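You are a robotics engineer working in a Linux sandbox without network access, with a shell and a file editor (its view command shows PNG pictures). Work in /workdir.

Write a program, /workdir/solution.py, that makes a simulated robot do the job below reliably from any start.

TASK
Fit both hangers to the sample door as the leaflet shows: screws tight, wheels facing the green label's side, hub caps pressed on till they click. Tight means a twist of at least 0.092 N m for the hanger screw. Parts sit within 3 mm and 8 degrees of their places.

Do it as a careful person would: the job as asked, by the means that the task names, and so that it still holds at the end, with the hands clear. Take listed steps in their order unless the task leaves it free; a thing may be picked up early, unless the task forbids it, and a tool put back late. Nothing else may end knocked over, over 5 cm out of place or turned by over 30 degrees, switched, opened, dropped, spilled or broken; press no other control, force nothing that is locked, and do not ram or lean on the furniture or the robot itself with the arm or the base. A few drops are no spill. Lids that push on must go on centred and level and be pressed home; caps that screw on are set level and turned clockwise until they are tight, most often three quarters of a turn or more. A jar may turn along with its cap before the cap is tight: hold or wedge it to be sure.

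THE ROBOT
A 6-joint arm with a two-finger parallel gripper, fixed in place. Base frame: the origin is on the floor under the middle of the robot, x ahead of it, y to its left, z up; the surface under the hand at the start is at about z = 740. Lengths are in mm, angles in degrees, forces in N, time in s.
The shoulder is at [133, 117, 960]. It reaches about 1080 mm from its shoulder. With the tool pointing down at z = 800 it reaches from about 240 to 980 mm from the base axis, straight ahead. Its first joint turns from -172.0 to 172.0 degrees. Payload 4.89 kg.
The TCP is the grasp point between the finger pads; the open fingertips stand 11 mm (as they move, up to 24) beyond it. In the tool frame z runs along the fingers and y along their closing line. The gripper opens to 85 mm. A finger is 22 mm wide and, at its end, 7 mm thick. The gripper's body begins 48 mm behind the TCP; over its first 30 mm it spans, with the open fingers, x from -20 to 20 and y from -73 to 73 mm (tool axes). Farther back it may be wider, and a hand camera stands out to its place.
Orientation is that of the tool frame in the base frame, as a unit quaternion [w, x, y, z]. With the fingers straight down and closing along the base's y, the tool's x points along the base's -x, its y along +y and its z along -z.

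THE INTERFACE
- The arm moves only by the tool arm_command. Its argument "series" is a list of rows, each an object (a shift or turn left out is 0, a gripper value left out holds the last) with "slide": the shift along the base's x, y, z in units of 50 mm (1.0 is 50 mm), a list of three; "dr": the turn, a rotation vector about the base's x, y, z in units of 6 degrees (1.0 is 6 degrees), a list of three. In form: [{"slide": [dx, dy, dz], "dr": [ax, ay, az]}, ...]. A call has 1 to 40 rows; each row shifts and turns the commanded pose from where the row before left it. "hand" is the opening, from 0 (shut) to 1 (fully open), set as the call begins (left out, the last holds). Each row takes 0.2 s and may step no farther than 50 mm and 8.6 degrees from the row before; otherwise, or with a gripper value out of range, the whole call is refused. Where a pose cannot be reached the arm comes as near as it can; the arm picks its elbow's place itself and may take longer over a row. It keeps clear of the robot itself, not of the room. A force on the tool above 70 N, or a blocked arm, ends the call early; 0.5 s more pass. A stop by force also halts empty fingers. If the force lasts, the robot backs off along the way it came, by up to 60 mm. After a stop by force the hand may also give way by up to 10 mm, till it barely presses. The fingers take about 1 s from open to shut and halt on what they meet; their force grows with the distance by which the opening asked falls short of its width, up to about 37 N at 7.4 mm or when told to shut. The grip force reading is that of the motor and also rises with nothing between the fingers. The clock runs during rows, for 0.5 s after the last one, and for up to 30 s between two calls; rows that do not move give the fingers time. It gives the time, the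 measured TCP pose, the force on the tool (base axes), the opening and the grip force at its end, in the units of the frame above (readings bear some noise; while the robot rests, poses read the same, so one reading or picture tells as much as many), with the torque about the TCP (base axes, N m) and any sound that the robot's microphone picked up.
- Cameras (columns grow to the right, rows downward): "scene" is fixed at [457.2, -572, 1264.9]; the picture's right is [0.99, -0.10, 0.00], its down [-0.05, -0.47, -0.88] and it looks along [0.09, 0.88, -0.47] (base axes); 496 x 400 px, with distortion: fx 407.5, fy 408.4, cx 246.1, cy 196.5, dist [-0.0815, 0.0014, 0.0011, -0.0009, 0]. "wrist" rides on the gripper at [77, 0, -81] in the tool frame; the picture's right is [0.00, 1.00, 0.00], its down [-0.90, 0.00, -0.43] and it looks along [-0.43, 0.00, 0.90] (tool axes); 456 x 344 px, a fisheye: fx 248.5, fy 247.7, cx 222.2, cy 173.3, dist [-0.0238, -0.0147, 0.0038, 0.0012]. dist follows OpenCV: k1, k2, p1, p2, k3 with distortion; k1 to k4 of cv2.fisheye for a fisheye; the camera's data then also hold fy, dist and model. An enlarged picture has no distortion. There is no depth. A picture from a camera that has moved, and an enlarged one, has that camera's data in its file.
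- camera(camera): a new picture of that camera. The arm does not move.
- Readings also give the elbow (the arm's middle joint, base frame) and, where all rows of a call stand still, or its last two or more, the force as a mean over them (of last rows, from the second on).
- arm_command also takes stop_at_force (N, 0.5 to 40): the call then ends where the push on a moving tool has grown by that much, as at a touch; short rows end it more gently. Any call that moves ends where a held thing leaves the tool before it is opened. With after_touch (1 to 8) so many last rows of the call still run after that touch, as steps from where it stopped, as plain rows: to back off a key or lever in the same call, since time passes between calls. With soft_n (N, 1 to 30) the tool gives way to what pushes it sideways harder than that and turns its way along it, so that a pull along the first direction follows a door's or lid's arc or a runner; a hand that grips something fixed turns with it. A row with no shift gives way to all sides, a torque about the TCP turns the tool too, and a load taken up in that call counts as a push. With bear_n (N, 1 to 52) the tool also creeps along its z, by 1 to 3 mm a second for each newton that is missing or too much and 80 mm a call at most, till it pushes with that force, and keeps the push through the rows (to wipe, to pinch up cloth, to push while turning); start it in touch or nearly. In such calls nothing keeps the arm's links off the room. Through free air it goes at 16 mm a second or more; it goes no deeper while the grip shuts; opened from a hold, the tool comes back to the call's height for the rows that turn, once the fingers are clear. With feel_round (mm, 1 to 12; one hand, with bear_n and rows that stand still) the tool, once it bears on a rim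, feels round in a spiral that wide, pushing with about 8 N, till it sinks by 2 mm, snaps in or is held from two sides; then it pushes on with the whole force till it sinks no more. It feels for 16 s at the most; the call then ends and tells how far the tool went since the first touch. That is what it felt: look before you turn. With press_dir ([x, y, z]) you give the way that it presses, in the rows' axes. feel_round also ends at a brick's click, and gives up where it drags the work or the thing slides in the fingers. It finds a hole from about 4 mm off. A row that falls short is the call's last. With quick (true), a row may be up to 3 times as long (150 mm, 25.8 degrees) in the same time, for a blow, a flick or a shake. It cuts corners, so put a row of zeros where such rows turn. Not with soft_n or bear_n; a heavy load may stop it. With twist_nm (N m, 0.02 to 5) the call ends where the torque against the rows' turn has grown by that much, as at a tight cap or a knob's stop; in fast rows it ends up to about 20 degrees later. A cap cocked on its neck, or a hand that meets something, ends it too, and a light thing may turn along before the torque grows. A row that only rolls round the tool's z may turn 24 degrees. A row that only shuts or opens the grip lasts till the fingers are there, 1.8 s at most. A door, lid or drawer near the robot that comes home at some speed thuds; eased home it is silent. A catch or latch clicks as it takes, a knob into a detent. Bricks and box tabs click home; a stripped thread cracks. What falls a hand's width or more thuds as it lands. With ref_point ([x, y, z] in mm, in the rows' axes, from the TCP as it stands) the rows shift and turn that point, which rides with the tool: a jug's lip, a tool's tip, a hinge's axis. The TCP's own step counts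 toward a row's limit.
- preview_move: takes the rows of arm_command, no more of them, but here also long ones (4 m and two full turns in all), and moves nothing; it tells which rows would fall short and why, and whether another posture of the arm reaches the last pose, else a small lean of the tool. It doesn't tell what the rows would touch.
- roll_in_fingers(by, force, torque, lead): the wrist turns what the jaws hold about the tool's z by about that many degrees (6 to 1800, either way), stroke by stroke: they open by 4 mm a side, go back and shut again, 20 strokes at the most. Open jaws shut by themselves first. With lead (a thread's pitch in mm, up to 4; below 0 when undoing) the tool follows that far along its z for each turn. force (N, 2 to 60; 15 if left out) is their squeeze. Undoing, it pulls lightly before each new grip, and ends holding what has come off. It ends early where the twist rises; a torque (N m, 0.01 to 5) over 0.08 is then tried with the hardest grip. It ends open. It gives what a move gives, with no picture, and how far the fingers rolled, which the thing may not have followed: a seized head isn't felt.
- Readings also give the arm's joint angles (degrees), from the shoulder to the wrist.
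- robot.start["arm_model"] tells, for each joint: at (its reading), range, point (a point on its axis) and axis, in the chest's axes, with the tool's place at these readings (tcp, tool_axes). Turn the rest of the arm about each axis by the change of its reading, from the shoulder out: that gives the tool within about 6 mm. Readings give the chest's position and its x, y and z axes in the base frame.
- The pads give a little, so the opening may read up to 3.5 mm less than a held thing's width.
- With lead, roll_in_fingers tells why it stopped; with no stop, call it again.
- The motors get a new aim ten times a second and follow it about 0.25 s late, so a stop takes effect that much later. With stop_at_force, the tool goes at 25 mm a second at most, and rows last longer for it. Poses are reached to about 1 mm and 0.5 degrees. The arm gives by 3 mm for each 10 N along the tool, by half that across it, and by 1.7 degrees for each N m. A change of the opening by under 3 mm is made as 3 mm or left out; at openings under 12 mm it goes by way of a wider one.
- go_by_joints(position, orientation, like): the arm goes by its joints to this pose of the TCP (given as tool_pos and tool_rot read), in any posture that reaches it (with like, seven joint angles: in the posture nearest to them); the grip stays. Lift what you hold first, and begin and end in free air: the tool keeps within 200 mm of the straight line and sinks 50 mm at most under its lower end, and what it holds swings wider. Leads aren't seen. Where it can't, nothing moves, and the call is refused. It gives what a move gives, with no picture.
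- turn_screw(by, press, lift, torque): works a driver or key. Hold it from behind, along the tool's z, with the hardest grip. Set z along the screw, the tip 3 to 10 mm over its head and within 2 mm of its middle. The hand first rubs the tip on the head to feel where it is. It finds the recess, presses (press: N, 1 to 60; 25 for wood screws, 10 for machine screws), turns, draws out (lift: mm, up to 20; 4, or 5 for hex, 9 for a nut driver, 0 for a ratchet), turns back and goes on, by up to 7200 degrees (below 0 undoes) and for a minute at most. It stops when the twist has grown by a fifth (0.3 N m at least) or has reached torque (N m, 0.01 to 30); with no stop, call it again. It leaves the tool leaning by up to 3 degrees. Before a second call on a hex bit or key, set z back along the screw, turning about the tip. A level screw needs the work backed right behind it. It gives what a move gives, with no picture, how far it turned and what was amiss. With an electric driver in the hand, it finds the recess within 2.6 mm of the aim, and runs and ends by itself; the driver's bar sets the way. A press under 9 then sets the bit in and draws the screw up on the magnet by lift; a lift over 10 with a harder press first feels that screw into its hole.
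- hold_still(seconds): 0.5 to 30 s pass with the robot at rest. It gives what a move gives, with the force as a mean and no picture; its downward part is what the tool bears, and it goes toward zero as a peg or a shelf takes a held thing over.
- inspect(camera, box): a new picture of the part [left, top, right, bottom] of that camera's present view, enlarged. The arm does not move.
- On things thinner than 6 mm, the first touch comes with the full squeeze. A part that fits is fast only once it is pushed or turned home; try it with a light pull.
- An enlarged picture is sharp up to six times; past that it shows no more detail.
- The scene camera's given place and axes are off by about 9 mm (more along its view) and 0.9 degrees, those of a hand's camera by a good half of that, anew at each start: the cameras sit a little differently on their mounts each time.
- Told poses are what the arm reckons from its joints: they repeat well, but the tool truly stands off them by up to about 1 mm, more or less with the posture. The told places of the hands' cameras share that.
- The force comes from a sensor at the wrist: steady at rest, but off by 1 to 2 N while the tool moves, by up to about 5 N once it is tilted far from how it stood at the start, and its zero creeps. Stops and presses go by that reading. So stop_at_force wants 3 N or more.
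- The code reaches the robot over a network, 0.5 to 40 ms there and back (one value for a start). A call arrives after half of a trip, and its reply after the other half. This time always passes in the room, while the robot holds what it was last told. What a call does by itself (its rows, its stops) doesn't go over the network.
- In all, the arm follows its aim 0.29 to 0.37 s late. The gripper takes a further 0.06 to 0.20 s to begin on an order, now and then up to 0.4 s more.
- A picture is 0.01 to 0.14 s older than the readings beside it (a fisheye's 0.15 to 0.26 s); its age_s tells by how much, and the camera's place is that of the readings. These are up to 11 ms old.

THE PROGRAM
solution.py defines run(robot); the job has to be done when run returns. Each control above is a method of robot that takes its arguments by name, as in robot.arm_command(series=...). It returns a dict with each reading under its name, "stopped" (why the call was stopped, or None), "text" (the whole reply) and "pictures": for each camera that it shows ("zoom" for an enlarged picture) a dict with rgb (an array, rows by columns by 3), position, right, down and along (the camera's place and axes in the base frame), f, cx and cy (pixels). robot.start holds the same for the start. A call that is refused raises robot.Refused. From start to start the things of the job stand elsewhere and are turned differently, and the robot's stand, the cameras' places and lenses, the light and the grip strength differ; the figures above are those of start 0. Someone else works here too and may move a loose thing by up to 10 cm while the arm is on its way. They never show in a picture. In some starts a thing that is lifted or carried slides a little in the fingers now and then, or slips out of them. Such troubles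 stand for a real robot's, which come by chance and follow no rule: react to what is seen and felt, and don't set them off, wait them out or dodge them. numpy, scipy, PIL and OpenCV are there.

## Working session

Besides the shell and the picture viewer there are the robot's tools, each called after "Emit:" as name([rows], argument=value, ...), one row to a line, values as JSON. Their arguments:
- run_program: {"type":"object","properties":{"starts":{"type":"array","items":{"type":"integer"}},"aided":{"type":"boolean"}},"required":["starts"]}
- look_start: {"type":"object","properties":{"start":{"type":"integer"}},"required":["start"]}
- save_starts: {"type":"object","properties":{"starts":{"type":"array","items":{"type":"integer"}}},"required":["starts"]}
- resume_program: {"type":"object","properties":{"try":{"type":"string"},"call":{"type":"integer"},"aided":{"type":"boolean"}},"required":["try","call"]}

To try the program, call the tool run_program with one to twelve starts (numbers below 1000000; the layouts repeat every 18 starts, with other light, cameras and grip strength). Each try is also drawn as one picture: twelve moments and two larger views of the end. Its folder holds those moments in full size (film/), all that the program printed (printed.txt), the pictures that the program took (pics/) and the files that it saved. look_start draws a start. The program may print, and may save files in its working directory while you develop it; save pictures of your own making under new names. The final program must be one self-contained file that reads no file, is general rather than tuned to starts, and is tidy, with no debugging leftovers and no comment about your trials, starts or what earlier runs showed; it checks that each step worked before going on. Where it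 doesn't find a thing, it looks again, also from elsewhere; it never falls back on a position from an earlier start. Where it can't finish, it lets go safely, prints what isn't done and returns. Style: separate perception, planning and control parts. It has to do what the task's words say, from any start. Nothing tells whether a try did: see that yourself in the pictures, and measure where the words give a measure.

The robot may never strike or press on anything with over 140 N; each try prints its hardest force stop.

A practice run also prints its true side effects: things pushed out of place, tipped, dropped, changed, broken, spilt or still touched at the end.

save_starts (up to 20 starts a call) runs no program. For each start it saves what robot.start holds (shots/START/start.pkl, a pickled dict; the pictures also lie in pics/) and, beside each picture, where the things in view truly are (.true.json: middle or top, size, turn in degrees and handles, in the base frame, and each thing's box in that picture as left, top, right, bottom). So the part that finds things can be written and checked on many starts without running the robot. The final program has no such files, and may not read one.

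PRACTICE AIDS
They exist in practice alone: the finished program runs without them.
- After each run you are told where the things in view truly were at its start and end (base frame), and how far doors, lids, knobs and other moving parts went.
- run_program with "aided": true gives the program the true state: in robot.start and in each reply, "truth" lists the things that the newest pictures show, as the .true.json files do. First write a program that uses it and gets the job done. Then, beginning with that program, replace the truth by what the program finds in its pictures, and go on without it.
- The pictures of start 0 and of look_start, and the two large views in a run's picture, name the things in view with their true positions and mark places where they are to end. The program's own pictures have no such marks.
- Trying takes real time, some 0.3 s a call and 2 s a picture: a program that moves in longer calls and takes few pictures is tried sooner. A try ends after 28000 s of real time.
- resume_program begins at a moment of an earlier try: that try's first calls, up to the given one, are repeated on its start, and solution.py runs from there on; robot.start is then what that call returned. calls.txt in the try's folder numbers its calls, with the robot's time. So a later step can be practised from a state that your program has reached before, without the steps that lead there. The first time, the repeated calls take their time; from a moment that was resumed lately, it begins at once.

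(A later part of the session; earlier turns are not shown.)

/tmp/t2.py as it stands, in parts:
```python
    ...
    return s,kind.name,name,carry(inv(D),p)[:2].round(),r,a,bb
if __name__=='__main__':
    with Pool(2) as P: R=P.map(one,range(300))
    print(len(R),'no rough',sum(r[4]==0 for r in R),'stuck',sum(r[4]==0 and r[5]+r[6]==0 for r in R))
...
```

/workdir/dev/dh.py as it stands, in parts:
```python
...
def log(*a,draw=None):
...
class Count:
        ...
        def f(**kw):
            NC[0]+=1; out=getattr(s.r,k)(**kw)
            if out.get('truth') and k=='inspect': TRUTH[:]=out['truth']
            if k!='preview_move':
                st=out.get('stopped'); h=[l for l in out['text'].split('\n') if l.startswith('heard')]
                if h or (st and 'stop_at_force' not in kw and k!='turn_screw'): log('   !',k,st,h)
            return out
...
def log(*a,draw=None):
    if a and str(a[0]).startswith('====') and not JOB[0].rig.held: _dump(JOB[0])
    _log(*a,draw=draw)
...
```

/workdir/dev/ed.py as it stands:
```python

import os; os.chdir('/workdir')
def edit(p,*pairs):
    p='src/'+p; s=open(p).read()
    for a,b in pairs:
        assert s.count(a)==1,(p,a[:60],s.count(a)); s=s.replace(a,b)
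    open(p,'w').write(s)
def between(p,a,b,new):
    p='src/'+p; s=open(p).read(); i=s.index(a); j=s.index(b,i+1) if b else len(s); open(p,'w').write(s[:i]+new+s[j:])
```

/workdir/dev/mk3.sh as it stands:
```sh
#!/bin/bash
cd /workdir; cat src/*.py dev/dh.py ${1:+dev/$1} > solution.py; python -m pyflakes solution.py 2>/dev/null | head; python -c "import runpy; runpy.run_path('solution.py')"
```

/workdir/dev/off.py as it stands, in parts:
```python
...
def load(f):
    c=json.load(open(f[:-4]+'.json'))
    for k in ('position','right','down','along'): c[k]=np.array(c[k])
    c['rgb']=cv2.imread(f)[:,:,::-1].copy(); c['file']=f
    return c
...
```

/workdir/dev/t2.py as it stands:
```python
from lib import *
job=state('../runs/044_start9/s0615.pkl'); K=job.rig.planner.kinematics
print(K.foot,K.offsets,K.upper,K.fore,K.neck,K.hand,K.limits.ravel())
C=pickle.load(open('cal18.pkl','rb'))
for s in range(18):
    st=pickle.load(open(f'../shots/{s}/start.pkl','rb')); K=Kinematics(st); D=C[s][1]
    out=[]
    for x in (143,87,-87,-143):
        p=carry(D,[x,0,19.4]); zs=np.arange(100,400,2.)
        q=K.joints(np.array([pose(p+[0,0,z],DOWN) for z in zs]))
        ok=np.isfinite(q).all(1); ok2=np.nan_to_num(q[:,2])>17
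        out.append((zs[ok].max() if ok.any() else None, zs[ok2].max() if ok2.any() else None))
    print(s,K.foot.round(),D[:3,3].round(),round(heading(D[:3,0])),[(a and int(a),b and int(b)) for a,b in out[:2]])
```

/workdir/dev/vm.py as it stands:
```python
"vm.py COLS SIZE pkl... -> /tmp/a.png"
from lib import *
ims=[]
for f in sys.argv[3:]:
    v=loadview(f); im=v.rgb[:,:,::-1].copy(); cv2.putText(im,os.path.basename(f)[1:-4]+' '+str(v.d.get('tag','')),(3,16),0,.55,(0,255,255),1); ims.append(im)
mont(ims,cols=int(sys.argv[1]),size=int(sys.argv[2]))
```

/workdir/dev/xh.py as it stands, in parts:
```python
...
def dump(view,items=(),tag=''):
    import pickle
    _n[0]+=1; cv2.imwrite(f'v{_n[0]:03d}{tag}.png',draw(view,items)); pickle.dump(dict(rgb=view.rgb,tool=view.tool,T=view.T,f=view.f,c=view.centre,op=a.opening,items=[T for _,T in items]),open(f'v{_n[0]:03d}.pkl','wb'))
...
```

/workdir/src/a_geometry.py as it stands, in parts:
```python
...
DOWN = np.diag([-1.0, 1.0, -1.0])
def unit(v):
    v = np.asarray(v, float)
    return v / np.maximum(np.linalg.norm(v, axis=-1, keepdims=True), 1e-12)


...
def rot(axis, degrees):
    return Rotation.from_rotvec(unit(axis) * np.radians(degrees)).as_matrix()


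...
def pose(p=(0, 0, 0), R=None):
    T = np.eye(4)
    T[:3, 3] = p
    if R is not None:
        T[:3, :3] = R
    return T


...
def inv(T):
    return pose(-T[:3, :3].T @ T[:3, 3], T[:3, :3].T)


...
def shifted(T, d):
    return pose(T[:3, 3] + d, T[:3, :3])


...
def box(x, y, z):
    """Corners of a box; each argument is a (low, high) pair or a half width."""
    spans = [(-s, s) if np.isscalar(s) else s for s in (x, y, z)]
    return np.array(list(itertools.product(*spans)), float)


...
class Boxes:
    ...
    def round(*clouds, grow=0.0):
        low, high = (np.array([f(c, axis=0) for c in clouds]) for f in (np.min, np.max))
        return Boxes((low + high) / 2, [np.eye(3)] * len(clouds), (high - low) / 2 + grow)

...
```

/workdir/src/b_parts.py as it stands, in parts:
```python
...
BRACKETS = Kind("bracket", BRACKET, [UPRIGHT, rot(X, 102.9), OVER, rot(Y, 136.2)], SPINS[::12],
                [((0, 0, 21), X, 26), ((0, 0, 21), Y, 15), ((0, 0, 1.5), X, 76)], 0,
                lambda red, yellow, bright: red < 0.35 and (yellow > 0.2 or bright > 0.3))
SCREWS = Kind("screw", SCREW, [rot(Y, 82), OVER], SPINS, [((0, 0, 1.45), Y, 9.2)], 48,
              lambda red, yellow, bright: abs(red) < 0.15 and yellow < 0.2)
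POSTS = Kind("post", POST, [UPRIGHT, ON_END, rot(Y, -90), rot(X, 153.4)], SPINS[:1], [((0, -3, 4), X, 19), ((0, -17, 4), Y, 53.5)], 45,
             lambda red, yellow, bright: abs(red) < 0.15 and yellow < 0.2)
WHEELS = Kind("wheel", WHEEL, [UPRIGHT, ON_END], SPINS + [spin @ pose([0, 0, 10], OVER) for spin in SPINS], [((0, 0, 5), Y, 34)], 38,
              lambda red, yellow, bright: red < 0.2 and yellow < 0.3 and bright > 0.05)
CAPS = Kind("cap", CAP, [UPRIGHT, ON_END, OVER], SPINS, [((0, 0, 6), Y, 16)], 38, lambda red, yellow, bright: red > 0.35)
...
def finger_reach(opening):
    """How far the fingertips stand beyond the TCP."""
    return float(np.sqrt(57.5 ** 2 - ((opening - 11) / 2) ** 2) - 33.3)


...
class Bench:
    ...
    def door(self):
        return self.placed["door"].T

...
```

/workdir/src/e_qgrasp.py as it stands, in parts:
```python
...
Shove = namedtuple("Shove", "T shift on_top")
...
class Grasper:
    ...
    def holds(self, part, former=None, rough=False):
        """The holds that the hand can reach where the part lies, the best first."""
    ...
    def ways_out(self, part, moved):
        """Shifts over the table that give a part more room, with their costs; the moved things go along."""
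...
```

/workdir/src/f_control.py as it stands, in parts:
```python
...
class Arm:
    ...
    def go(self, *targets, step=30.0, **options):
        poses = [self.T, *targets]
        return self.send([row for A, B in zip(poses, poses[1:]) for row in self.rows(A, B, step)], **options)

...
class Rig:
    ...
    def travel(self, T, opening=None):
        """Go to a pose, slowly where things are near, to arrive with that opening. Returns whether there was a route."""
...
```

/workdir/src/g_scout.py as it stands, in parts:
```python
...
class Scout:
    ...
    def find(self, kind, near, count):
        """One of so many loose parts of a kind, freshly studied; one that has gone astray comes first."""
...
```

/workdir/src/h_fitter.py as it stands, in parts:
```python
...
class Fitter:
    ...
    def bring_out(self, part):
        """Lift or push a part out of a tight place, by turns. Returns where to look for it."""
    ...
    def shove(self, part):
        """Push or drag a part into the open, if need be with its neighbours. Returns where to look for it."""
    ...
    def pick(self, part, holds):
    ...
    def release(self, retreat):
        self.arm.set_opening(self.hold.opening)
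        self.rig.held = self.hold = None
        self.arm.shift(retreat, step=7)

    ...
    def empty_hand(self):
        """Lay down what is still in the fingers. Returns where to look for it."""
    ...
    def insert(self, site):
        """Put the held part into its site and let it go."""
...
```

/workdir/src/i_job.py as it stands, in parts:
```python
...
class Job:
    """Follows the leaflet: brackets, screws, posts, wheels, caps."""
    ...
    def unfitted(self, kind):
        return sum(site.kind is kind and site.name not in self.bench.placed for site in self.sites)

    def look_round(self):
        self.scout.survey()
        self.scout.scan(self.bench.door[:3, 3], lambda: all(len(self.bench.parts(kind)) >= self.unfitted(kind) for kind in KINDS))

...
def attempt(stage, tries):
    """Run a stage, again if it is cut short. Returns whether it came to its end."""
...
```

```bash
cd /workdir && cat > /tmp/e.py <<'E'
import sys; sys.path.insert(0,'/workdir/dev')
from ed import *
between('e_qgrasp.py','        pads = box(11, 7.5,','        poses, shifts = np.reshape','''        pads, height = box(11, 7.5, (finger_reach(0) - 12, finger_reach(0))), top[2] - part.bottom
        shoves, costs = [], []
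        for (d, cost), yaw, lean, flip in itertools.product(self.ways_out(part, moved), range(0, 360, 30), (0, 12, 18, 30, 45), (0, 180)):
            R, way = self.bench.door[:3, :3] @ rot(Z, yaw) @ rot(Y, lean) @ DOWN @ rot(Z, flip), unit(d)
            low, high = sorted((R @ [x * bool(lean), 0, finger_reach(0)] for x in (-10.5, 10.5)), key=lambda edge: edge[2])
            back = 3 + ((pads @ R.T - low) @ way).max() - (corners @ way).min()
            behind = np.r_[(part.middle - back * way)[:2], part.bottom + 1.8]
            contacts = [(behind - low, 0), (top - low, height / 4)] + [(top - high, 1 + height / 4)] * bool(0 < (high - low)[2] < height - 2)
            shoves += [Shove(pose(p, R), d + 4 * way, extra > 0) for p, extra in contacts]
            costs += [cost + lean / 30 + flip / 180 + extra for _, extra in contacts]
''')
E
python /tmp/e.py; sed -i 's/range(300)/SE/; s/^if __name__/SE=pickle.load(open("\/tmp\/se.pkl","rb")) if os.path.exists("\/tmp\/se.pkl") else range(300)\nif __name__/' /tmp/t2.py; cat >> /tmp/t2.py <<'E'
    pickle.dump([s for s,r in zip(SE,R) if r[4]==0],open('/tmp/se.pkl','wb'))
E
OMP_NUM_THREADS=1 timeout 570 python /tmp/t2.py | grep -E " 0 0 0$|stuck"
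```

```text
300 no rough 28 stuck 6
26 screw feet top 0 1.5s [162. -36.] 0 0 0
16 wheel block top 0 0.2s [-178.  -43.] 0 0 0
27 screw door top 0 1.2s [156. -19.] 0 0 0
13 screw door top 0 1.6s [-14.  24.] 0 0 0
16 wheel thing top 0 0.1s [-237.   13.] 0 0 0
27 cap door top 0 1.9s [184. -26.] 0 0 0
```

```bash
cd /workdir && cat > dev/x20.py <<'E'

def run(robot):
    job=Job(Count(robot)); job.look_round(); f=job.fitter; g=f.grasper; b=job.bench; D=b.door
    sh=g.shoves; wo=g.ways_out
    def ways(part,moved):
        w=list(wo(part,moved))
        return w or [(rot(Z,a)@X*30,0) for a in range(0,360,60)]
    g.ways_out=ways
    for mode,kind in ((1,SCREWS),(1,CAPS),(1,WHEELS),(1,POSTS),(0,CAPS),(0,BRACKETS)):
        try:
            g.shoves=lambda p,a=(): [s for s in sh(p,a) if s.on_top==bool(mode)]
            part=job.scout.find(kind,D[:3,3],1); m=part.middle; part.troubles=0
            near=f.shove(part); p2=job.scout.find(kind,near,1); p2.troubles=0
            log('RESULT',kind.name,mode,'wanted',near-m,'got',p2.middle-m,p2.T[2,:3])
        except Setback as why: log('SETBACK',why)
    g.shoves=sh; g.ways_out=wo
    for kind,at in ((CAPS,(-40,0,3)),(SCREWS,(40,0,3)),(WHEELS,(130,62,-96)),(POSTS,(0,0,3))):
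        try:
            part=job.scout.find(kind,D[:3,3],1); part.troubles=0
            f.pick(part,g.holds(part,rough=True)[:30:3])
            T=D@pose(at)@pose(R=inv(D)[:3,:3])@f.lying
            W=T@inv(f.hold.G)
            if not job.rig.travel(shifted(W,[0,0,50])): log('no way'); f.empty_hand(); continue
            job.rig.arm.go(shifted(W,[0,0,4]),step=4,stop_at_force=5); f.release([0,0,50])
            log('LAID',kind.name,T[:3,3])
            p2=job.scout.find(kind,T[:3,3],job.unfitted(kind))
            log('FOUND',p2.astray,p2.middle,p2.T[2,:3])
            near=f.bring_out(p2); p3=job.scout.find(kind,near,job.unfitted(kind)); p3.troubles=0
            log('RESULT',kind.name,near,p3.middle,p3.astray)
        except Setback as why:
            log('SETBACK',why)
            attempt(job.clear_hand,1)
    log('real',round(time.time()-T0))
E
dev/mk3.sh x20.py
```

```text
(no output)
```

Emit:
run_program(starts=[20,25], aided=true)

```text
start 20: the program ran to its end; ended at 1331 s after 921 calls; force stops 0; side effects: none; picture: runs/046_start20/film.png
truly, at the start (base frame, mm): hanger bracket middle [555.0, 429.0, 753.0], turned 4.0 degrees; axle post middle [670.0, 418.0, 755.0], turned 43.0 degrees; nylon wheel middle [405.0, -31.0, 745.0], turned 131.0 degrees; hanger bracket middle [620.0, 513.0, 753.0], turned -60.0 degrees; axle post middle [509.0, 154.0, 755.0], turned 47.0 degrees; hanger screw middle [384.0, 55.0, 743.0], turned 45.0 degrees; hanger screw middle [409.0, 87.0, 743.0], turned 139.0 degrees; hub cap middle [513.0, 31.0, 745.0], turned -68.0 degrees; hanger screw middle [449.0, 111.0, 744.0], turned -75.0 degrees; hub cap middle [376.0, 253.0, 745.0], turned -39.0 degrees
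truly, at the end (base frame, mm): hanger bracket middle [483.0, 431.0, 753.0], turned 0.0 degrees; axle post middle [670.0, 418.0, 755.0], turned 43.0 degrees; nylon wheel middle [405.0, -31.0, 745.0], turned 131.0 degrees; hanger bracket middle [620.0, 513.0, 753.0], turned -60.0 degrees; axle post middle [440.0, 195.0, 755.0], turned 60.0 degrees; nylon wheel middle [514.0, 260.0, 745.0], turned -78.0 degrees; hanger screw middle [384.0, 55.0, 743.0], turned 45.0 degrees; hanger screw middle [409.0, 87.0, 743.0], turned 139.0 degrees; hanger screw middle [441.0, 308.0, 743.0], turned -150.0 degrees; hub cap middle [376.0, 253.0, 745.0], turned -39.0 degrees; screw block middle [520.0, -60.0, 750.0], turned -90.0 degrees; hanger leaflet middle [864.0, 293.0, 873.0], turned -76.0 degrees; way bar (green end pushed in: it drives in; red: o middle [744.0, -74.0, 848.0], slid to 5.0 (shut -5.0, open 5.0); electric cross screwdriver middle [749.0, -76.0, 899.0], turned -105.0 degrees; electric cross screwdriver shaft middle [750.0, -76.0, 795.0], turned to -0.0 degrees (shut 0.0, open 360.0); tool block middle [750.0, -76.0, 775.0], turned -105.0 degrees
truly, parts that move: way bar (green end pushed in: it drives in; red: o slides from -5 (shut) to 5 (open) mm: 5 at the start, 5 to 5 on the way, 5 at the end; electric cross screwdriver shaft turns from 0 (shut) to 360 (open) degrees: -0 at the start, -0 to -0 on the way, -0 at the end; fittings box lid flap turns from 90 (shut) to 0 (open) degrees: 0 at the start, 0 to 0 on the way, 0 at the end; fittings box left lid wing turns from 90 (shut) to 0 (open) degrees: 0 at the start, 0 to 0 on the way, 0 at the end; fittings box lid turns from 90 (shut) to 0 (open) degrees: 0 at the start, 0 to 0 on the way, 0 at the end;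 fittings box left back ear turns from 90 (shut) to 0 (open) degrees: 0 at the start, 0 to 0 on the way, 0 at the end

start 25: the program ran to its end; ended at 1502 s after 965 calls; force stops 0; side effects: none; picture: runs/046_start25/film.png
truly, at the start (base frame, mm): hanger bracket middle [511.0, 450.0, 753.0], turned 84.0 degrees; axle post middle [577.0, 502.0, 755.0], turned 154.0 degrees; nylon wheel middle [462.0, 224.0, 745.0], turned -77.0 degrees; hanger bracket middle [660.0, 638.0, 753.0], turned 66.0 degrees; axle post middle [456.0, 526.0, 755.0], turned 95.0 degrees; nylon wheel middle [546.0, 205.0, 745.0], turned -108.0 degrees; hub cap middle [445.0, 481.0, 745.0], turned -174.0 degrees; hanger screw middle [474.0, 286.0, 743.0], turned -176.0 degrees; hanger screw middle [485.0, 106.0, 743.0], turned 130.0 degrees; hub cap middle [626.0, -91.0, 745.0], turned 33.0 degrees; electric cross screwdriver middle [710.0, 29.0, 899.0], turned -54.0 degrees; way bar (green end pushed in: it drives in; red: o middle [707.0, 26.0, 848.0], slid to 5.0 (shut -5.0, open 5.0); screw block middle [570.0, 40.0, 750.0], turned -90.0 degrees; tool block middle [711.0, 30.0, 775.0], turned -54.0 degrees; rubber door stop middle [585.0, -160.0, 750.0], turned -90.0 degrees; pull handle middle [710.0, -160.0, 750.0], turned -2.0 degrees
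truly, at the end (base frame, mm): hanger bracket middle [479.0, 415.0, 753.0], turned 109.0 degrees; axle post middle [722.0, 381.0, 750.0], turned 96.0 degrees; nylon wheel middle [462.0, 224.0, 745.0], turned -77.0 degrees; hanger bracket middle [660.0, 638.0, 753.0], turned 66.0 degrees; axle post middle [456.0, 526.0, 755.0], turned 95.0 degrees; nylon wheel middle [559.0, 365.0, 745.0], turned -110.0 degrees; hanger screw middle [636.0, 350.0, 848.0], turned -114.0 degrees; hanger screw middle [753.0, 282.0, 743.0], turned -10.0 degrees; hub cap middle [530.0, 615.0, 745.0], turned -167.0 degrees; hanger screw middle [474.0, 286.0, 743.0], turned -176.0 degrees; hanger screw middle [485.0, 106.0, 743.0], turned 130.0 degrees; hub cap middle [626.0, -91.0, 745.0], turned 33.0 degrees; hanger leaflet middle [954.0, 266.0, 873.0], turned -95.0 degrees; way bar (green end pushed in: it drives in; red: o middle [707.0, 26.0, 848.0], slid to 5.0 (shut -5.0, open 5.0); electric cross screwdriver middle [710.0, 29.0, 899.0], turned -54.0 degrees; tool block middle [711.0, 30.0, 775.0], turned -54.0 degrees
truly, parts that move: way bar (green end pushed in: it drives in; red: o slides from -5 (shut) to 5 (open) mm: 5 at the start, 5 to 5 on the way, 5 at the end; electric cross screwdriver shaft turns from 0 (shut) to 360 (open) degrees: -0 at the start, -0 to -0 on the way, -0 at the end; fittings box right lid wing turns from 90 (shut) to 0 (open) degrees: 0 at the start, 0 to 0 on the way, 0 at the end; fittings box lid flap turns from 90 (shut) to 0 (open) degrees: 0 at the start, 0 to 0 on the way, 0 at the end; fittings box left lid wing turns from 90 (shut) to 0 (open) degrees: 0 at the start, 0 to 0 on the way, 0 at the end; fittings box left back ear turns from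 90 (shut) to 0 (open) degrees: 0 at the start, 0 to 0 on the way, 0 at the end; fittings box lid turns from 90 (shut) to 0 (open) degrees: 0 at the start, 0 to 0 on the way, 0 at the end; fittings box back wall turns from 90 (shut) to 0 (open) degrees: -0 at the start, -0 to -0 on the way, -0 at the end
```

```bash
cd /workdir; for s in 20 25; do echo "## $s"; grep -E "RESULT|SETBACK|LAID|FOUND|shove|   at|   end|astray|no way|gripped|real|  ! " runs/046_start$s/log.txt | cut -c1-170; done
```

```text
## 20
[117] shove [676.6  181.91 774.08] [ 0.  0. -1.] [34.  0.  0.] True
[121]    at [-0.4   0.69 -0.58] [ 0.23 -0.26  0.4 ]
[122]    end [34.1   0.29 -0.38] [-0.2 -0.1  0.2] None
[144] RESULT screw 1 wanted [34.5   0.19  0.  ] got [-220.01  -71.04    0.  ] [-0.99  0.    0.14]
[156] shove [513.82  30.45 775.74] [ 0.  0. -1.] [-52.16  13.98   0.  ] True
[160]    at [-0.02 -0.35 -0.54] [ 0.29 -0.12  0.51]
[161]    end [-51.52  14.35   0.06] [ 0.2 -0.1  0.1] None
[184] RESULT cap 1 wanted [-51.72  14.45   0.  ] got [0.24 0.3  0.  ] [0. 0. 1.]
[196] shove [629.13 236.09 776.79] [-0.5   0.   -0.87] [76.31 20.45  0.  ] True
[200]    at [ 0.67 -0.69 -0.09] [-1.08 -1.14  1.58]
[201]    end [76.37 19.91  0.31] [-0.8 -1.3  1.1] None
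[222] RESULT wheel 1 wanted [76.27 20.11  0.  ] got [2.31 0.75 0.  ] [0. 0. 1.]
[234] shove [497.05 165.13 794.74] [ 0.  0. -1.] [-39.5   68.42   0.  ] True
[240]    at [ 0.35 -0.43 -0.54] [-0.08 -0.3   0.03]
[241]    end [-39.75  67.97  -0.34] [ 0.  -0.4 -0.4] None
[262] RESULT post 1 wanted [-40.15  67.97   0.  ] got [0.21 0.14 0.  ] [0. 0. 1.]
[274] shove [537.32  24.42 766.54] [ 0.  0. -1.] [-52.16  13.98   0.  ] False
[278]    at [ 0.28 -0.22 -0.64] [-0.4  0.3  0.2]
[279]    end [-51.22  13.38  -0.44] [-0.3 -0.3  0.1] None
[291] RESULT cap 0 wanted [-51.82  13.58   0.  ] got [-47.28  10.89   0.  ] [0. 0. 1.]
[303] shove [604.4  428.76 766.54] [ 0.  0. -1.] [-79.   0.   0.] False
[308]    at [ 0.1   0.04 -0.94] [ 0.  -0.8 -0.3]
[309]    end [-79.8   -0.26   0.76] [ 0.6 -0.3  2.3] None
[320] RESULT bracket 0 wanted [-79.6   -0.06   0.  ] got [-72.08   2.     0.  ] [0. 0. 1.]
[346] gripped 15.6 [-0.11 -0.01 -0.68]
[352] LAID cap [585.08 169.78 845.61]
[382] astray cap [585. 165. 846.] 0.71 [585.3  171.19 850.96] [ 0.04 -0.06  1.  ]
[382] FOUND True [585.3  171.19 850.96] [ 0.04 -0.06  1.  ]
[385] shove [562.07 171.19 870.65] [ 0.  0. -1.] [79.  0.  0.] False
[390]    at [-0.27  0.31 -0.05] [-0.2 -0.3 -0.4]
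[391]    ! arm_command None ['heard: thud']
[391]    end [79.33 -0.09  0.55] [ 0.4 -0.4 -0.3] None
[407] RESULT cap [664.82 171.3  850.96] [625.44 172.03 746.31] False
[427] gripped 9.2 [ 0.09 -0.22 -0.26]
[433] LAID screw [583.6  255.48 850.16]
[464] astray screw [585. 255. 846.] 0.51 [584.67 250.02 848.84] [-0.98  0.14  0.15]
[473] astray screw [585. 345. 846.] 0.34 [593.22 352.78 843.37] [-1.   -0.01 -0.1 ]
[483] astray screw [585. 165. 846.] 0.38 [592.87 122.92 843.52] [-0.99  0.01 -0.1 ]
[492] astray screw [535. 340. 741.] 0.29 [548.36 337.61 750.82] [-1.    0.02 -0.07]
[501] astray screw [635. 340. 741.] 0.34 [634.9  322.39 742.46] [-0.97 -0.    0.23]
[510] astray screw [684. 182. 741.] 0.18 [680.62 177.04 742.23] [-1.    0.02 -0.04]
[519] astray screw [510. 154. 741.] 0.14 [527.51 161.63 752.17] [-0.97  0.   -0.23]
[599] astray screw [585. 255. 846.] 0.39 [592.76 296.45 843.6 ] [-0.99  0.   -0.11]
[608] astray screw [585. 345. 846.] 0.45 [592.32 352.21 844.39] [-0.99  0.   -0.1 ]
[617] astray screw [585. 165. 846.] 0.42 [592.21 121.99 844.17] [-1.    0.01 -0.1 ]
[626] astray screw [535. 340. 741.] 0.29 [569.84 312.2  747.4 ] [-1. -0. -0.]
[635] astray screw [635. 340. 741.] 0.32 [634.45 356.93 742.32] [-0.98 -0.    0.18]
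[644] astray screw [684. 182. 741.] 0.23 [676.38 180.8  761.42] [-0.99  0.03 -0.16]
[653] astray screw [510. 154. 741.] 0.09 [536.5  153.42 752.11] [-0.99  0.01 -0.15]
[662] astray screw [585.  75. 846.] 0.28 [593.26  66.85 842.79] [-0.99 -0.   -0.12]
[671] astray screw [535.  80. 741.] 0.28 [547.32  84.01 748.42] [-0.93 -0.02 -0.38]
[680] astray screw [670. 416. 741.] 0.08 [696.69 416.22 755.4 ] [-0.97 -0.   -0.23]
[689] astray screw [635.  80. 741.] 0.32 [621.9   77.13 749.11] [-0.97 -0.04 -0.25]
[699] astray screw [501. -45. 741.] 0.33 [502.69 -20.19 760.61] [-1.    0.02 -0.02]
[715] astray screw [ 536. -263.  741.] 0.3 [ 540.03 -250.75  750.95] [-1.   0.   0.1]
[724] astray screw [ 663. -264.  741.] 0.35 [ 614.56 -254.09  755.94] [-0.98  0.   -0.19]
[731] FOUND True [584.67 250.02 848.84] [-0.98  0.14  0.15]
[742] gripped 4.0 [-1.11  0.03  3.  ]
[761] RESULT screw [438.45 320.44 745.46] [439.51 307.49 744.53] False
[781] gripped 33.5 [ 0.32  0.07 -0.33]
[787] LAID wheel [523.09 339.78 746.61]
[802] FOUND False [520.45 340.46 745.81] [0. 0. 1.]
[806] shove [510.95 367.96 766.96] [ 0.71 -0.   -0.71] [ -0. -79.   0.] False
[812]    at [-0.35  0.24 -0.66] [0.1 0.3 0.5]
[813]    end [ -0.05 -79.76  -0.16] [0.  1.1 0.5] None
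[824] RESULT wheel [520.2  260.7  745.81] [514.56 260.5  745.81] False
[846] gripped 19.2 [-0.33 -0.17  0.38]
[852] LAID post [572.36 221.42 845.61]
[887] astray post [585. 255. 846.] 0.55 [586.28 209.12 861.1 ] [-0.01  0.    1.  ]
[887] FOUND True [586.28 209.12 861.1 ] [-0.01  0.    1.  ]
[902] gripped 19.2 [-0.36 -0.   -0.09]
[921] RESULT post [425.26 203.63 740.93] [439.87 194.18 755.81] False
[921] real 873
## 25
[107] shove [577.92 377.29 772.33] [ 0.  0. -1.] [-27.   -46.77   0.  ] True
[112]    at [-0.42  0.11 -0.33] [-0.09 -0.58  0.49]
[113]    end [-26.62 -45.89  -0.83] [ 0.2 -0.1 -0.5] None
[134] RESULT screw 1 wanted [-26.82 -46.69   0.  ] got [-2.14 -4.25  0.  ] [-0.99  0.    0.14]
[146] shove [444.32 480.69 773.99] [ 0.  0. -1.] [  8.8  -32.84   0.  ] True
[152]    at [0.58 0.11 0.01] [-0.24 -0.25 -0.32]
[153]    end [  9.18 -31.99  -0.49] [ 0.  -0.2 -0.6] None
[174] RESULT cap 1 wanted [  9.18 -32.39   0.  ] got [ 0.42 -0.19  0.  ] [0. 0. 1.]
[186] shove [544.88 204.97 772.99] [ 0.  0. -1.] [-24.04 -24.04   0.  ] True
[190]    at [0.02 0.53 0.11] [-0.25 -0.54 -0.41]
[191]    end [-23.68 -23.77   0.41] [ 0.3 -0.4 -0.8] None
[212] RESULT wheel 1 wanted [-23.68 -23.87   0.  ] got [-3.2  -3.31  0.  ] [0. 0. 1.]
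[224] shove [568.45 486.88 792.99] [ 0.  0. -1.] [ 0. 54.  0.] True
[228]    at [-0.35  0.12  0.01] [-0.13 -0.35 -0.37]
[229]    end [-0.35 54.42 -0.19] [ 0.  -0.2 -0.9] None
[250] RESULT post 1 wanted [-0.35 54.42  0.  ] got [-0.   -0.14  0.  ] [0. 0. 1.]
[262] shove [434.22 498.76 766.45] [-0.21 -0.   -0.98] [  8.8  -32.84   0.  ] False
[266]    at [-0.22  0.34 -0.25] [-0.1 -0.6 -0.3]
[267]    end [  8.88 -31.86  -0.05] [-0.2 -0.7 -0.3] None
[288] RESULT cap 0 wanted [  8.88 -31.96   0.  ] got [ 14.47 -15.69   0.  ] [0. 0. 1.]
[300] shove [538.85 498.7  764.79] [ 0.  0. -1.] [-39.5  -68.42   0.  ] False
[304]    at [ 0.15 -0.3  -0.79] [ 0.4 -0.3  0.3]
[305]    end [-39.35 -67.6   -0.89] [0.2 0.3 0.9] None
[326] RESULT bracket 0 wanted [-39.85 -67.8    0.  ] got [-32.34 -34.59   0.  ] [0. 0. 1.]
[350] gripped 15.7 [ 0.15 -0.   -0.48]
[356] LAID cap [634.5  270.32 843.86]
[390] astray cap [635. 265. 844.] 0.77 [634.75 270.4  849.53] [ 0.02 -0.05  1.  ]
[390] FOUND True [634.75 270.4  849.53] [ 0.02 -0.05  1.  ]
[401] gripped 16.0 [-0.22 -0.31 -0.58]
[420] RESULT cap [529.5  615.33 739.48] [528.97 614.98 744.56] False
[442] gripped 8.8 [-0.41  0.07  0.04]
[448] LAID screw [639.87 348.04 848.41]
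[457] FOUND False [706.19 232.44 742.78] [-0.99  0.    0.14]
[463] SETBACK a screw has been moved
[487] gripped 33.3 [ 0.23 -0.06  0.03]
[490]    ! arm_command stopped in row 20: the held thing left the tool; the commanded pose is now the measured one []
[490] SETBACK a move was cut short
[515] gripped 19.2 [ 0.01 -0.39  0.93]
[521] LAID post [626.99 294.77 843.86]
[553] astray post [635. 265. 844.] 0.41 [636.05 306.01 859.04] [-0. -0.  1.]
[562] astray post [634. 355. 844.] 0.48 [635.8  306.14 859.55] [-0.01 -0.    1.  ]
[571] astray post [635. 175. 844.] 0.27 [625.06 186.02 869.1 ] [ 1.   -0.07  0.02]
[580] astray post [585. 180. 739.] 0.26 [594.73 186.83 748.85] [-0.99 -0.06  0.11]
[589] astray post [751. 283. 739.] 0.09 [735.88 275.46 737.8 ] [ 0.98  0.16 -0.14]
[598] astray post [685. 180. 739.] 0.31 [659.71 183.36 783.43] [ 0.97 -0.25 -0.01]
[607] astray post [634. 445. 844.] 0.27 [626.73 415.28 869.37] [ 0.99  0.03 -0.12]
[616] astray post [584. 440. 739.] 0.27 [589.28 430.26 740.94] [ 0.07  0.5  -0.87]
[625] astray post [474. 287. 739.] 0.11 [473.19 266.96 742.31] [ 0.98 -0.05 -0.21]
[634] astray post [684. 440. 739.] 0.36 [668.9  425.2  748.24] [-0.06 -0.07  1.  ]
[712] astray post [635. 265. 844.] 0.49 [635.64 305.64 859.61] [-0.02  0.    1.  ]
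[721] astray post [634. 355. 844.] 0.49 [635.83 306.   859.76] [-0.02 -0.    1.  ]
[730] astray post [635. 175. 844.] 0.32 [624.32 185.04 870.18] [ 1.   -0.03 -0.06]
[739] astray post [585. 180. 739.] 0.27 [594.13 188.39 750.07] [-1.   0.   0.1]
[748] astray post [751. 283. 739.] 0.1 [755.81 300.13 740.85] [-0.98 -0.04 -0.18]
[757] astray post [685. 180. 739.] 0.25 [667.34 165.46 750.37] [-0.05  0.02  1.  ]
[766] astray post [634. 445. 844.] 0.28 [628.48 422.89 870.36] [-1.   -0.03  0.03]
[775] astray post [584. 440. 739.] 0.25 [594.15 446.58 749.4 ] [-0.99 -0.05  0.1 ]
[784] astray post [474. 287. 739.] 0.13 [489.35 294.   744.43] [-0.99 -0.17 -0.02]
[793] astray post [684. 440. 739.] 0.36 [669.48 457.41 747.27] [ 0.1  -0.01  1.  ]
[802] astray post [484. 106. 739.] 0.17 [499.09 111.2  753.76] [-1.   -0.08  0.01]
[811] astray post [570.  36. 739.] 0.41 [564.26  64.31 751.07] [1.   0.01 0.02]
[821] astray post [ 662. -155.  739.] 0.32 [ 674.45 -160.56  762.31] [ 0.1  -0.08  0.99]
[831] astray post [ 586. -161.  739.] 0.21 [ 601.58 -156.44  765.25] [-0.17 -0.06  0.98]
[932] astray post [635. 265. 844.] 0.43 [635.76 305.71 859.38] [-0.01  0.01  1.  ]
[941] astray post [634. 355. 844.] 0.5 [636.   306.13 859.44] [-0.01  0.    1.  ]
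[941] FOUND True [636.   306.13 859.44] [-0.01  0.    1.  ]
[944] shove [605.79 306.13 870.03] [ 0.  0. -1.] [79.  0.  0.] False
[948]    at [-0.19  0.17 -2.23] [-0.1 -0.5  0.5]
[949]    end [80.71  0.27 -1.73] [ 0.3 -0.2  0.1] None
[965] RESULT post [716.32 306.4  859.44] [721.68 381.86 748.56] False
[965] real 1015
```

View /workdir/runs/046_start25/film.png

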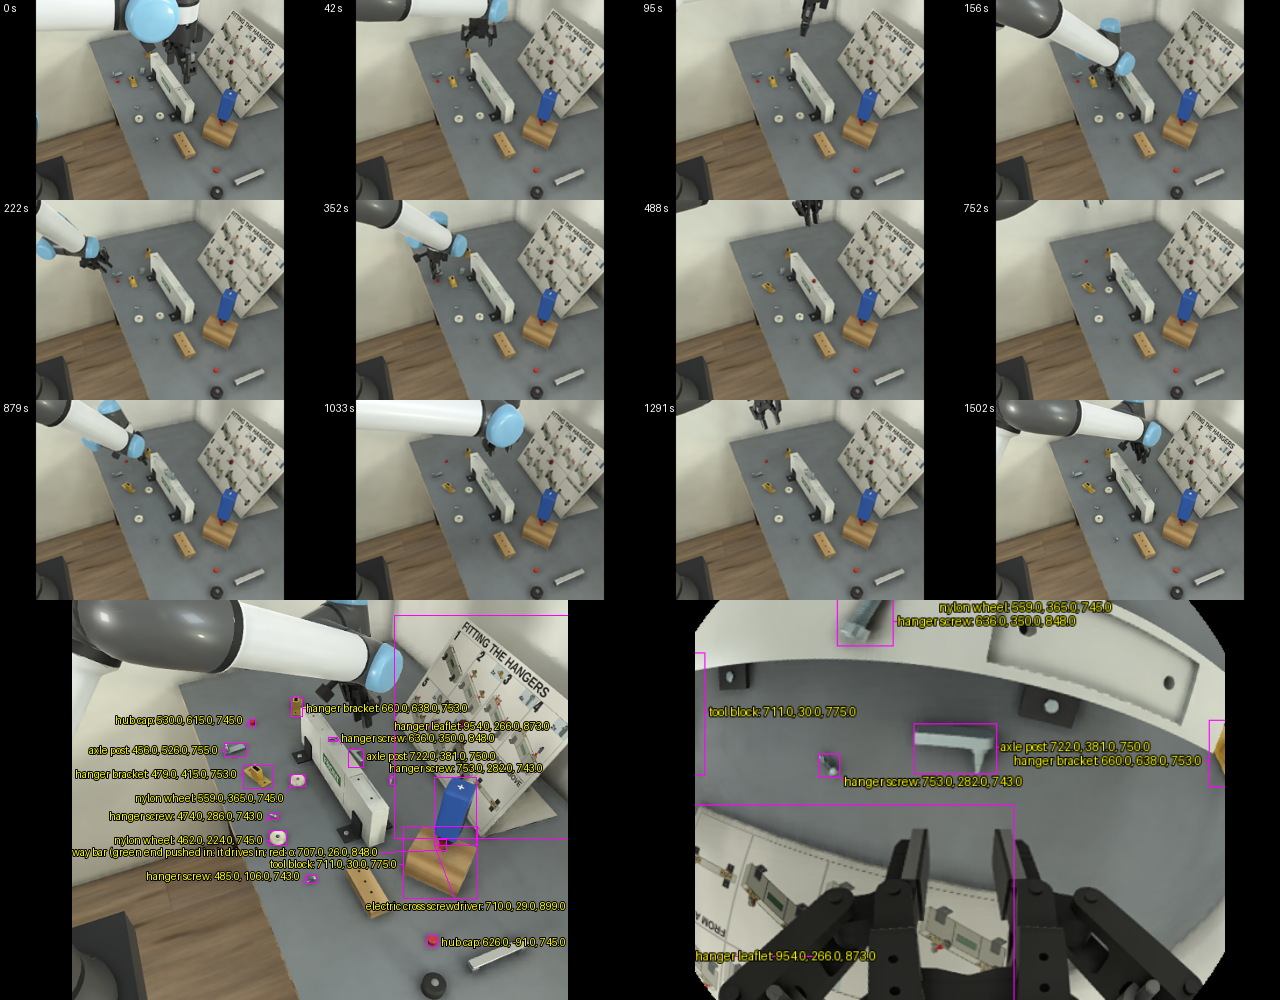

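```bash
cd /workdir && awk -F'[][]' '$2>=104 && $2<=146' runs/046_start20/log.txt | cut -c1-200; ls runs/046_start20 | grep -E "^v01[0-4]" | tr '\n' ' '; grep -rl "fittings box" runs/*/printed.txt shots/0/* 2>/dev/null | head -3; python - <<'E'
import json,glob
for f in glob.glob('/workdir/shots/2/**/*.true.json',recursive=True):
    print(f,[t['name'] for t in json.load(open(f))] if isinstance(json.load(open(f)),list) else list(json.load(open(f)).keys()))
E
```

```text
[104] identify [ 536. -263.] [21. 24.] True {'screw': 0.13, 'post': 0.01, 'wheel': 0.0}
[104] identify [ 536. -263.] [21. 24.] False {'screw': -0.17, 'post': 0.26, 'wheel': 0.0}
[104] examined [ 535. -261.  741.] [([40., 45., 30.], [ 536., -263.])]
[105] identify [ 663. -264.] [12. 64.] True {'bracket': 0.05, 'screw': 0.11, 'post': 0.13, 'wheel': -0.04}
[105] identify [ 663. -264.] [12. 64.] False {'bracket': 0.0, 'screw': 0.06, 'post': 0.18, 'wheel': 0.16}
[105] examined [ 641. -257.  741.] [([ 22., 126.,  26.], [ 663., -264.])]
[105] scan [-335.  105.  -94.] 261 658
[114] lie screw [(49, 0.54), (-7, 0.26)]
[117] shove [676.6  181.91 774.08] [ 0.  0. -1.] [34.  0.  0.] True
[121]    at [-0.4   0.69 -0.58] [ 0.23 -0.26  0.4 ]
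[122]    end [34.1   0.29 -0.38] [-0.2 -0.1  0.2] None
[129] identify [684. 182.] [5. 6.] True {}
[129] identify [684. 182.] [5. 6.] False {}
[129] examined [684. 182. 741.] [([ 8., 10., 11.], [684., 182.])]
[139] identify [335.  14.] [5. 3.] True {}
[139] identify [335.  14.] [5. 3.] False {}
[139] examined [334.   7. 741.] []
[144] lie screw [(35, 0.49), (4, 0.33)]
[144] RESULT screw 1 wanted [34.5   0.19  0.  ] got [-220.01  -71.04    0.  ] [-0.99  0.    0.14]
v0102.pkl v0103.pkl v0104.pkl v0105.pkl v0109.pkl v0110.pkl v0114.pkl v0128.pkl v0129.pkl v0130.pkl v0134.pkl v0138.pkl v0139.pkl v0140.pkl v0144.pkl v0148.pkl v0149.pkl shots/0/pics/000_wrist.true.json
shots/0/pics/000_scene.true.json
/workdir/shots/2/pics/000_wrist.true.json ['time_s', 'things']
/workdir/shots/2/pics/000_scene.true.json ['time_s', 'things']
```

```bash
cd /workdir && python dev/vm.py 4 380 runs/046_start20/v01{14,28,29,30}.pkl; python - <<'E'
import json
for t in json.load(open('/workdir/shots/0/pics/000_scene.true.json'))['things']:
    if 'box' in t['name']: print({k:v for k,v in t.items()})
E
```

```text
{'name': 'fittings box lid flap', 'centre': [627.0, -323.0, 741.0], 'handles': [[627.0, -310.0, 741.0]], 'moves': 'turns', 'axis': [1.0, 0.0, 0.0], 'pivot': [627.0, -343.0, 741.0], 'now': 0.0, 'shut_open': [90.0, 0.0]}
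{'name': 'fittings box left lid wing', 'centre': [511.0, -411.0, 741.0], 'handles': [[497.0, -400.0, 741.0]], 'moves': 'turns', 'axis': [0.0, 1.0, 0.0], 'pivot': [530.0, -414.0, 741.0], 'now': 0.0, 'shut_open': [90.0, 0.0]}
```

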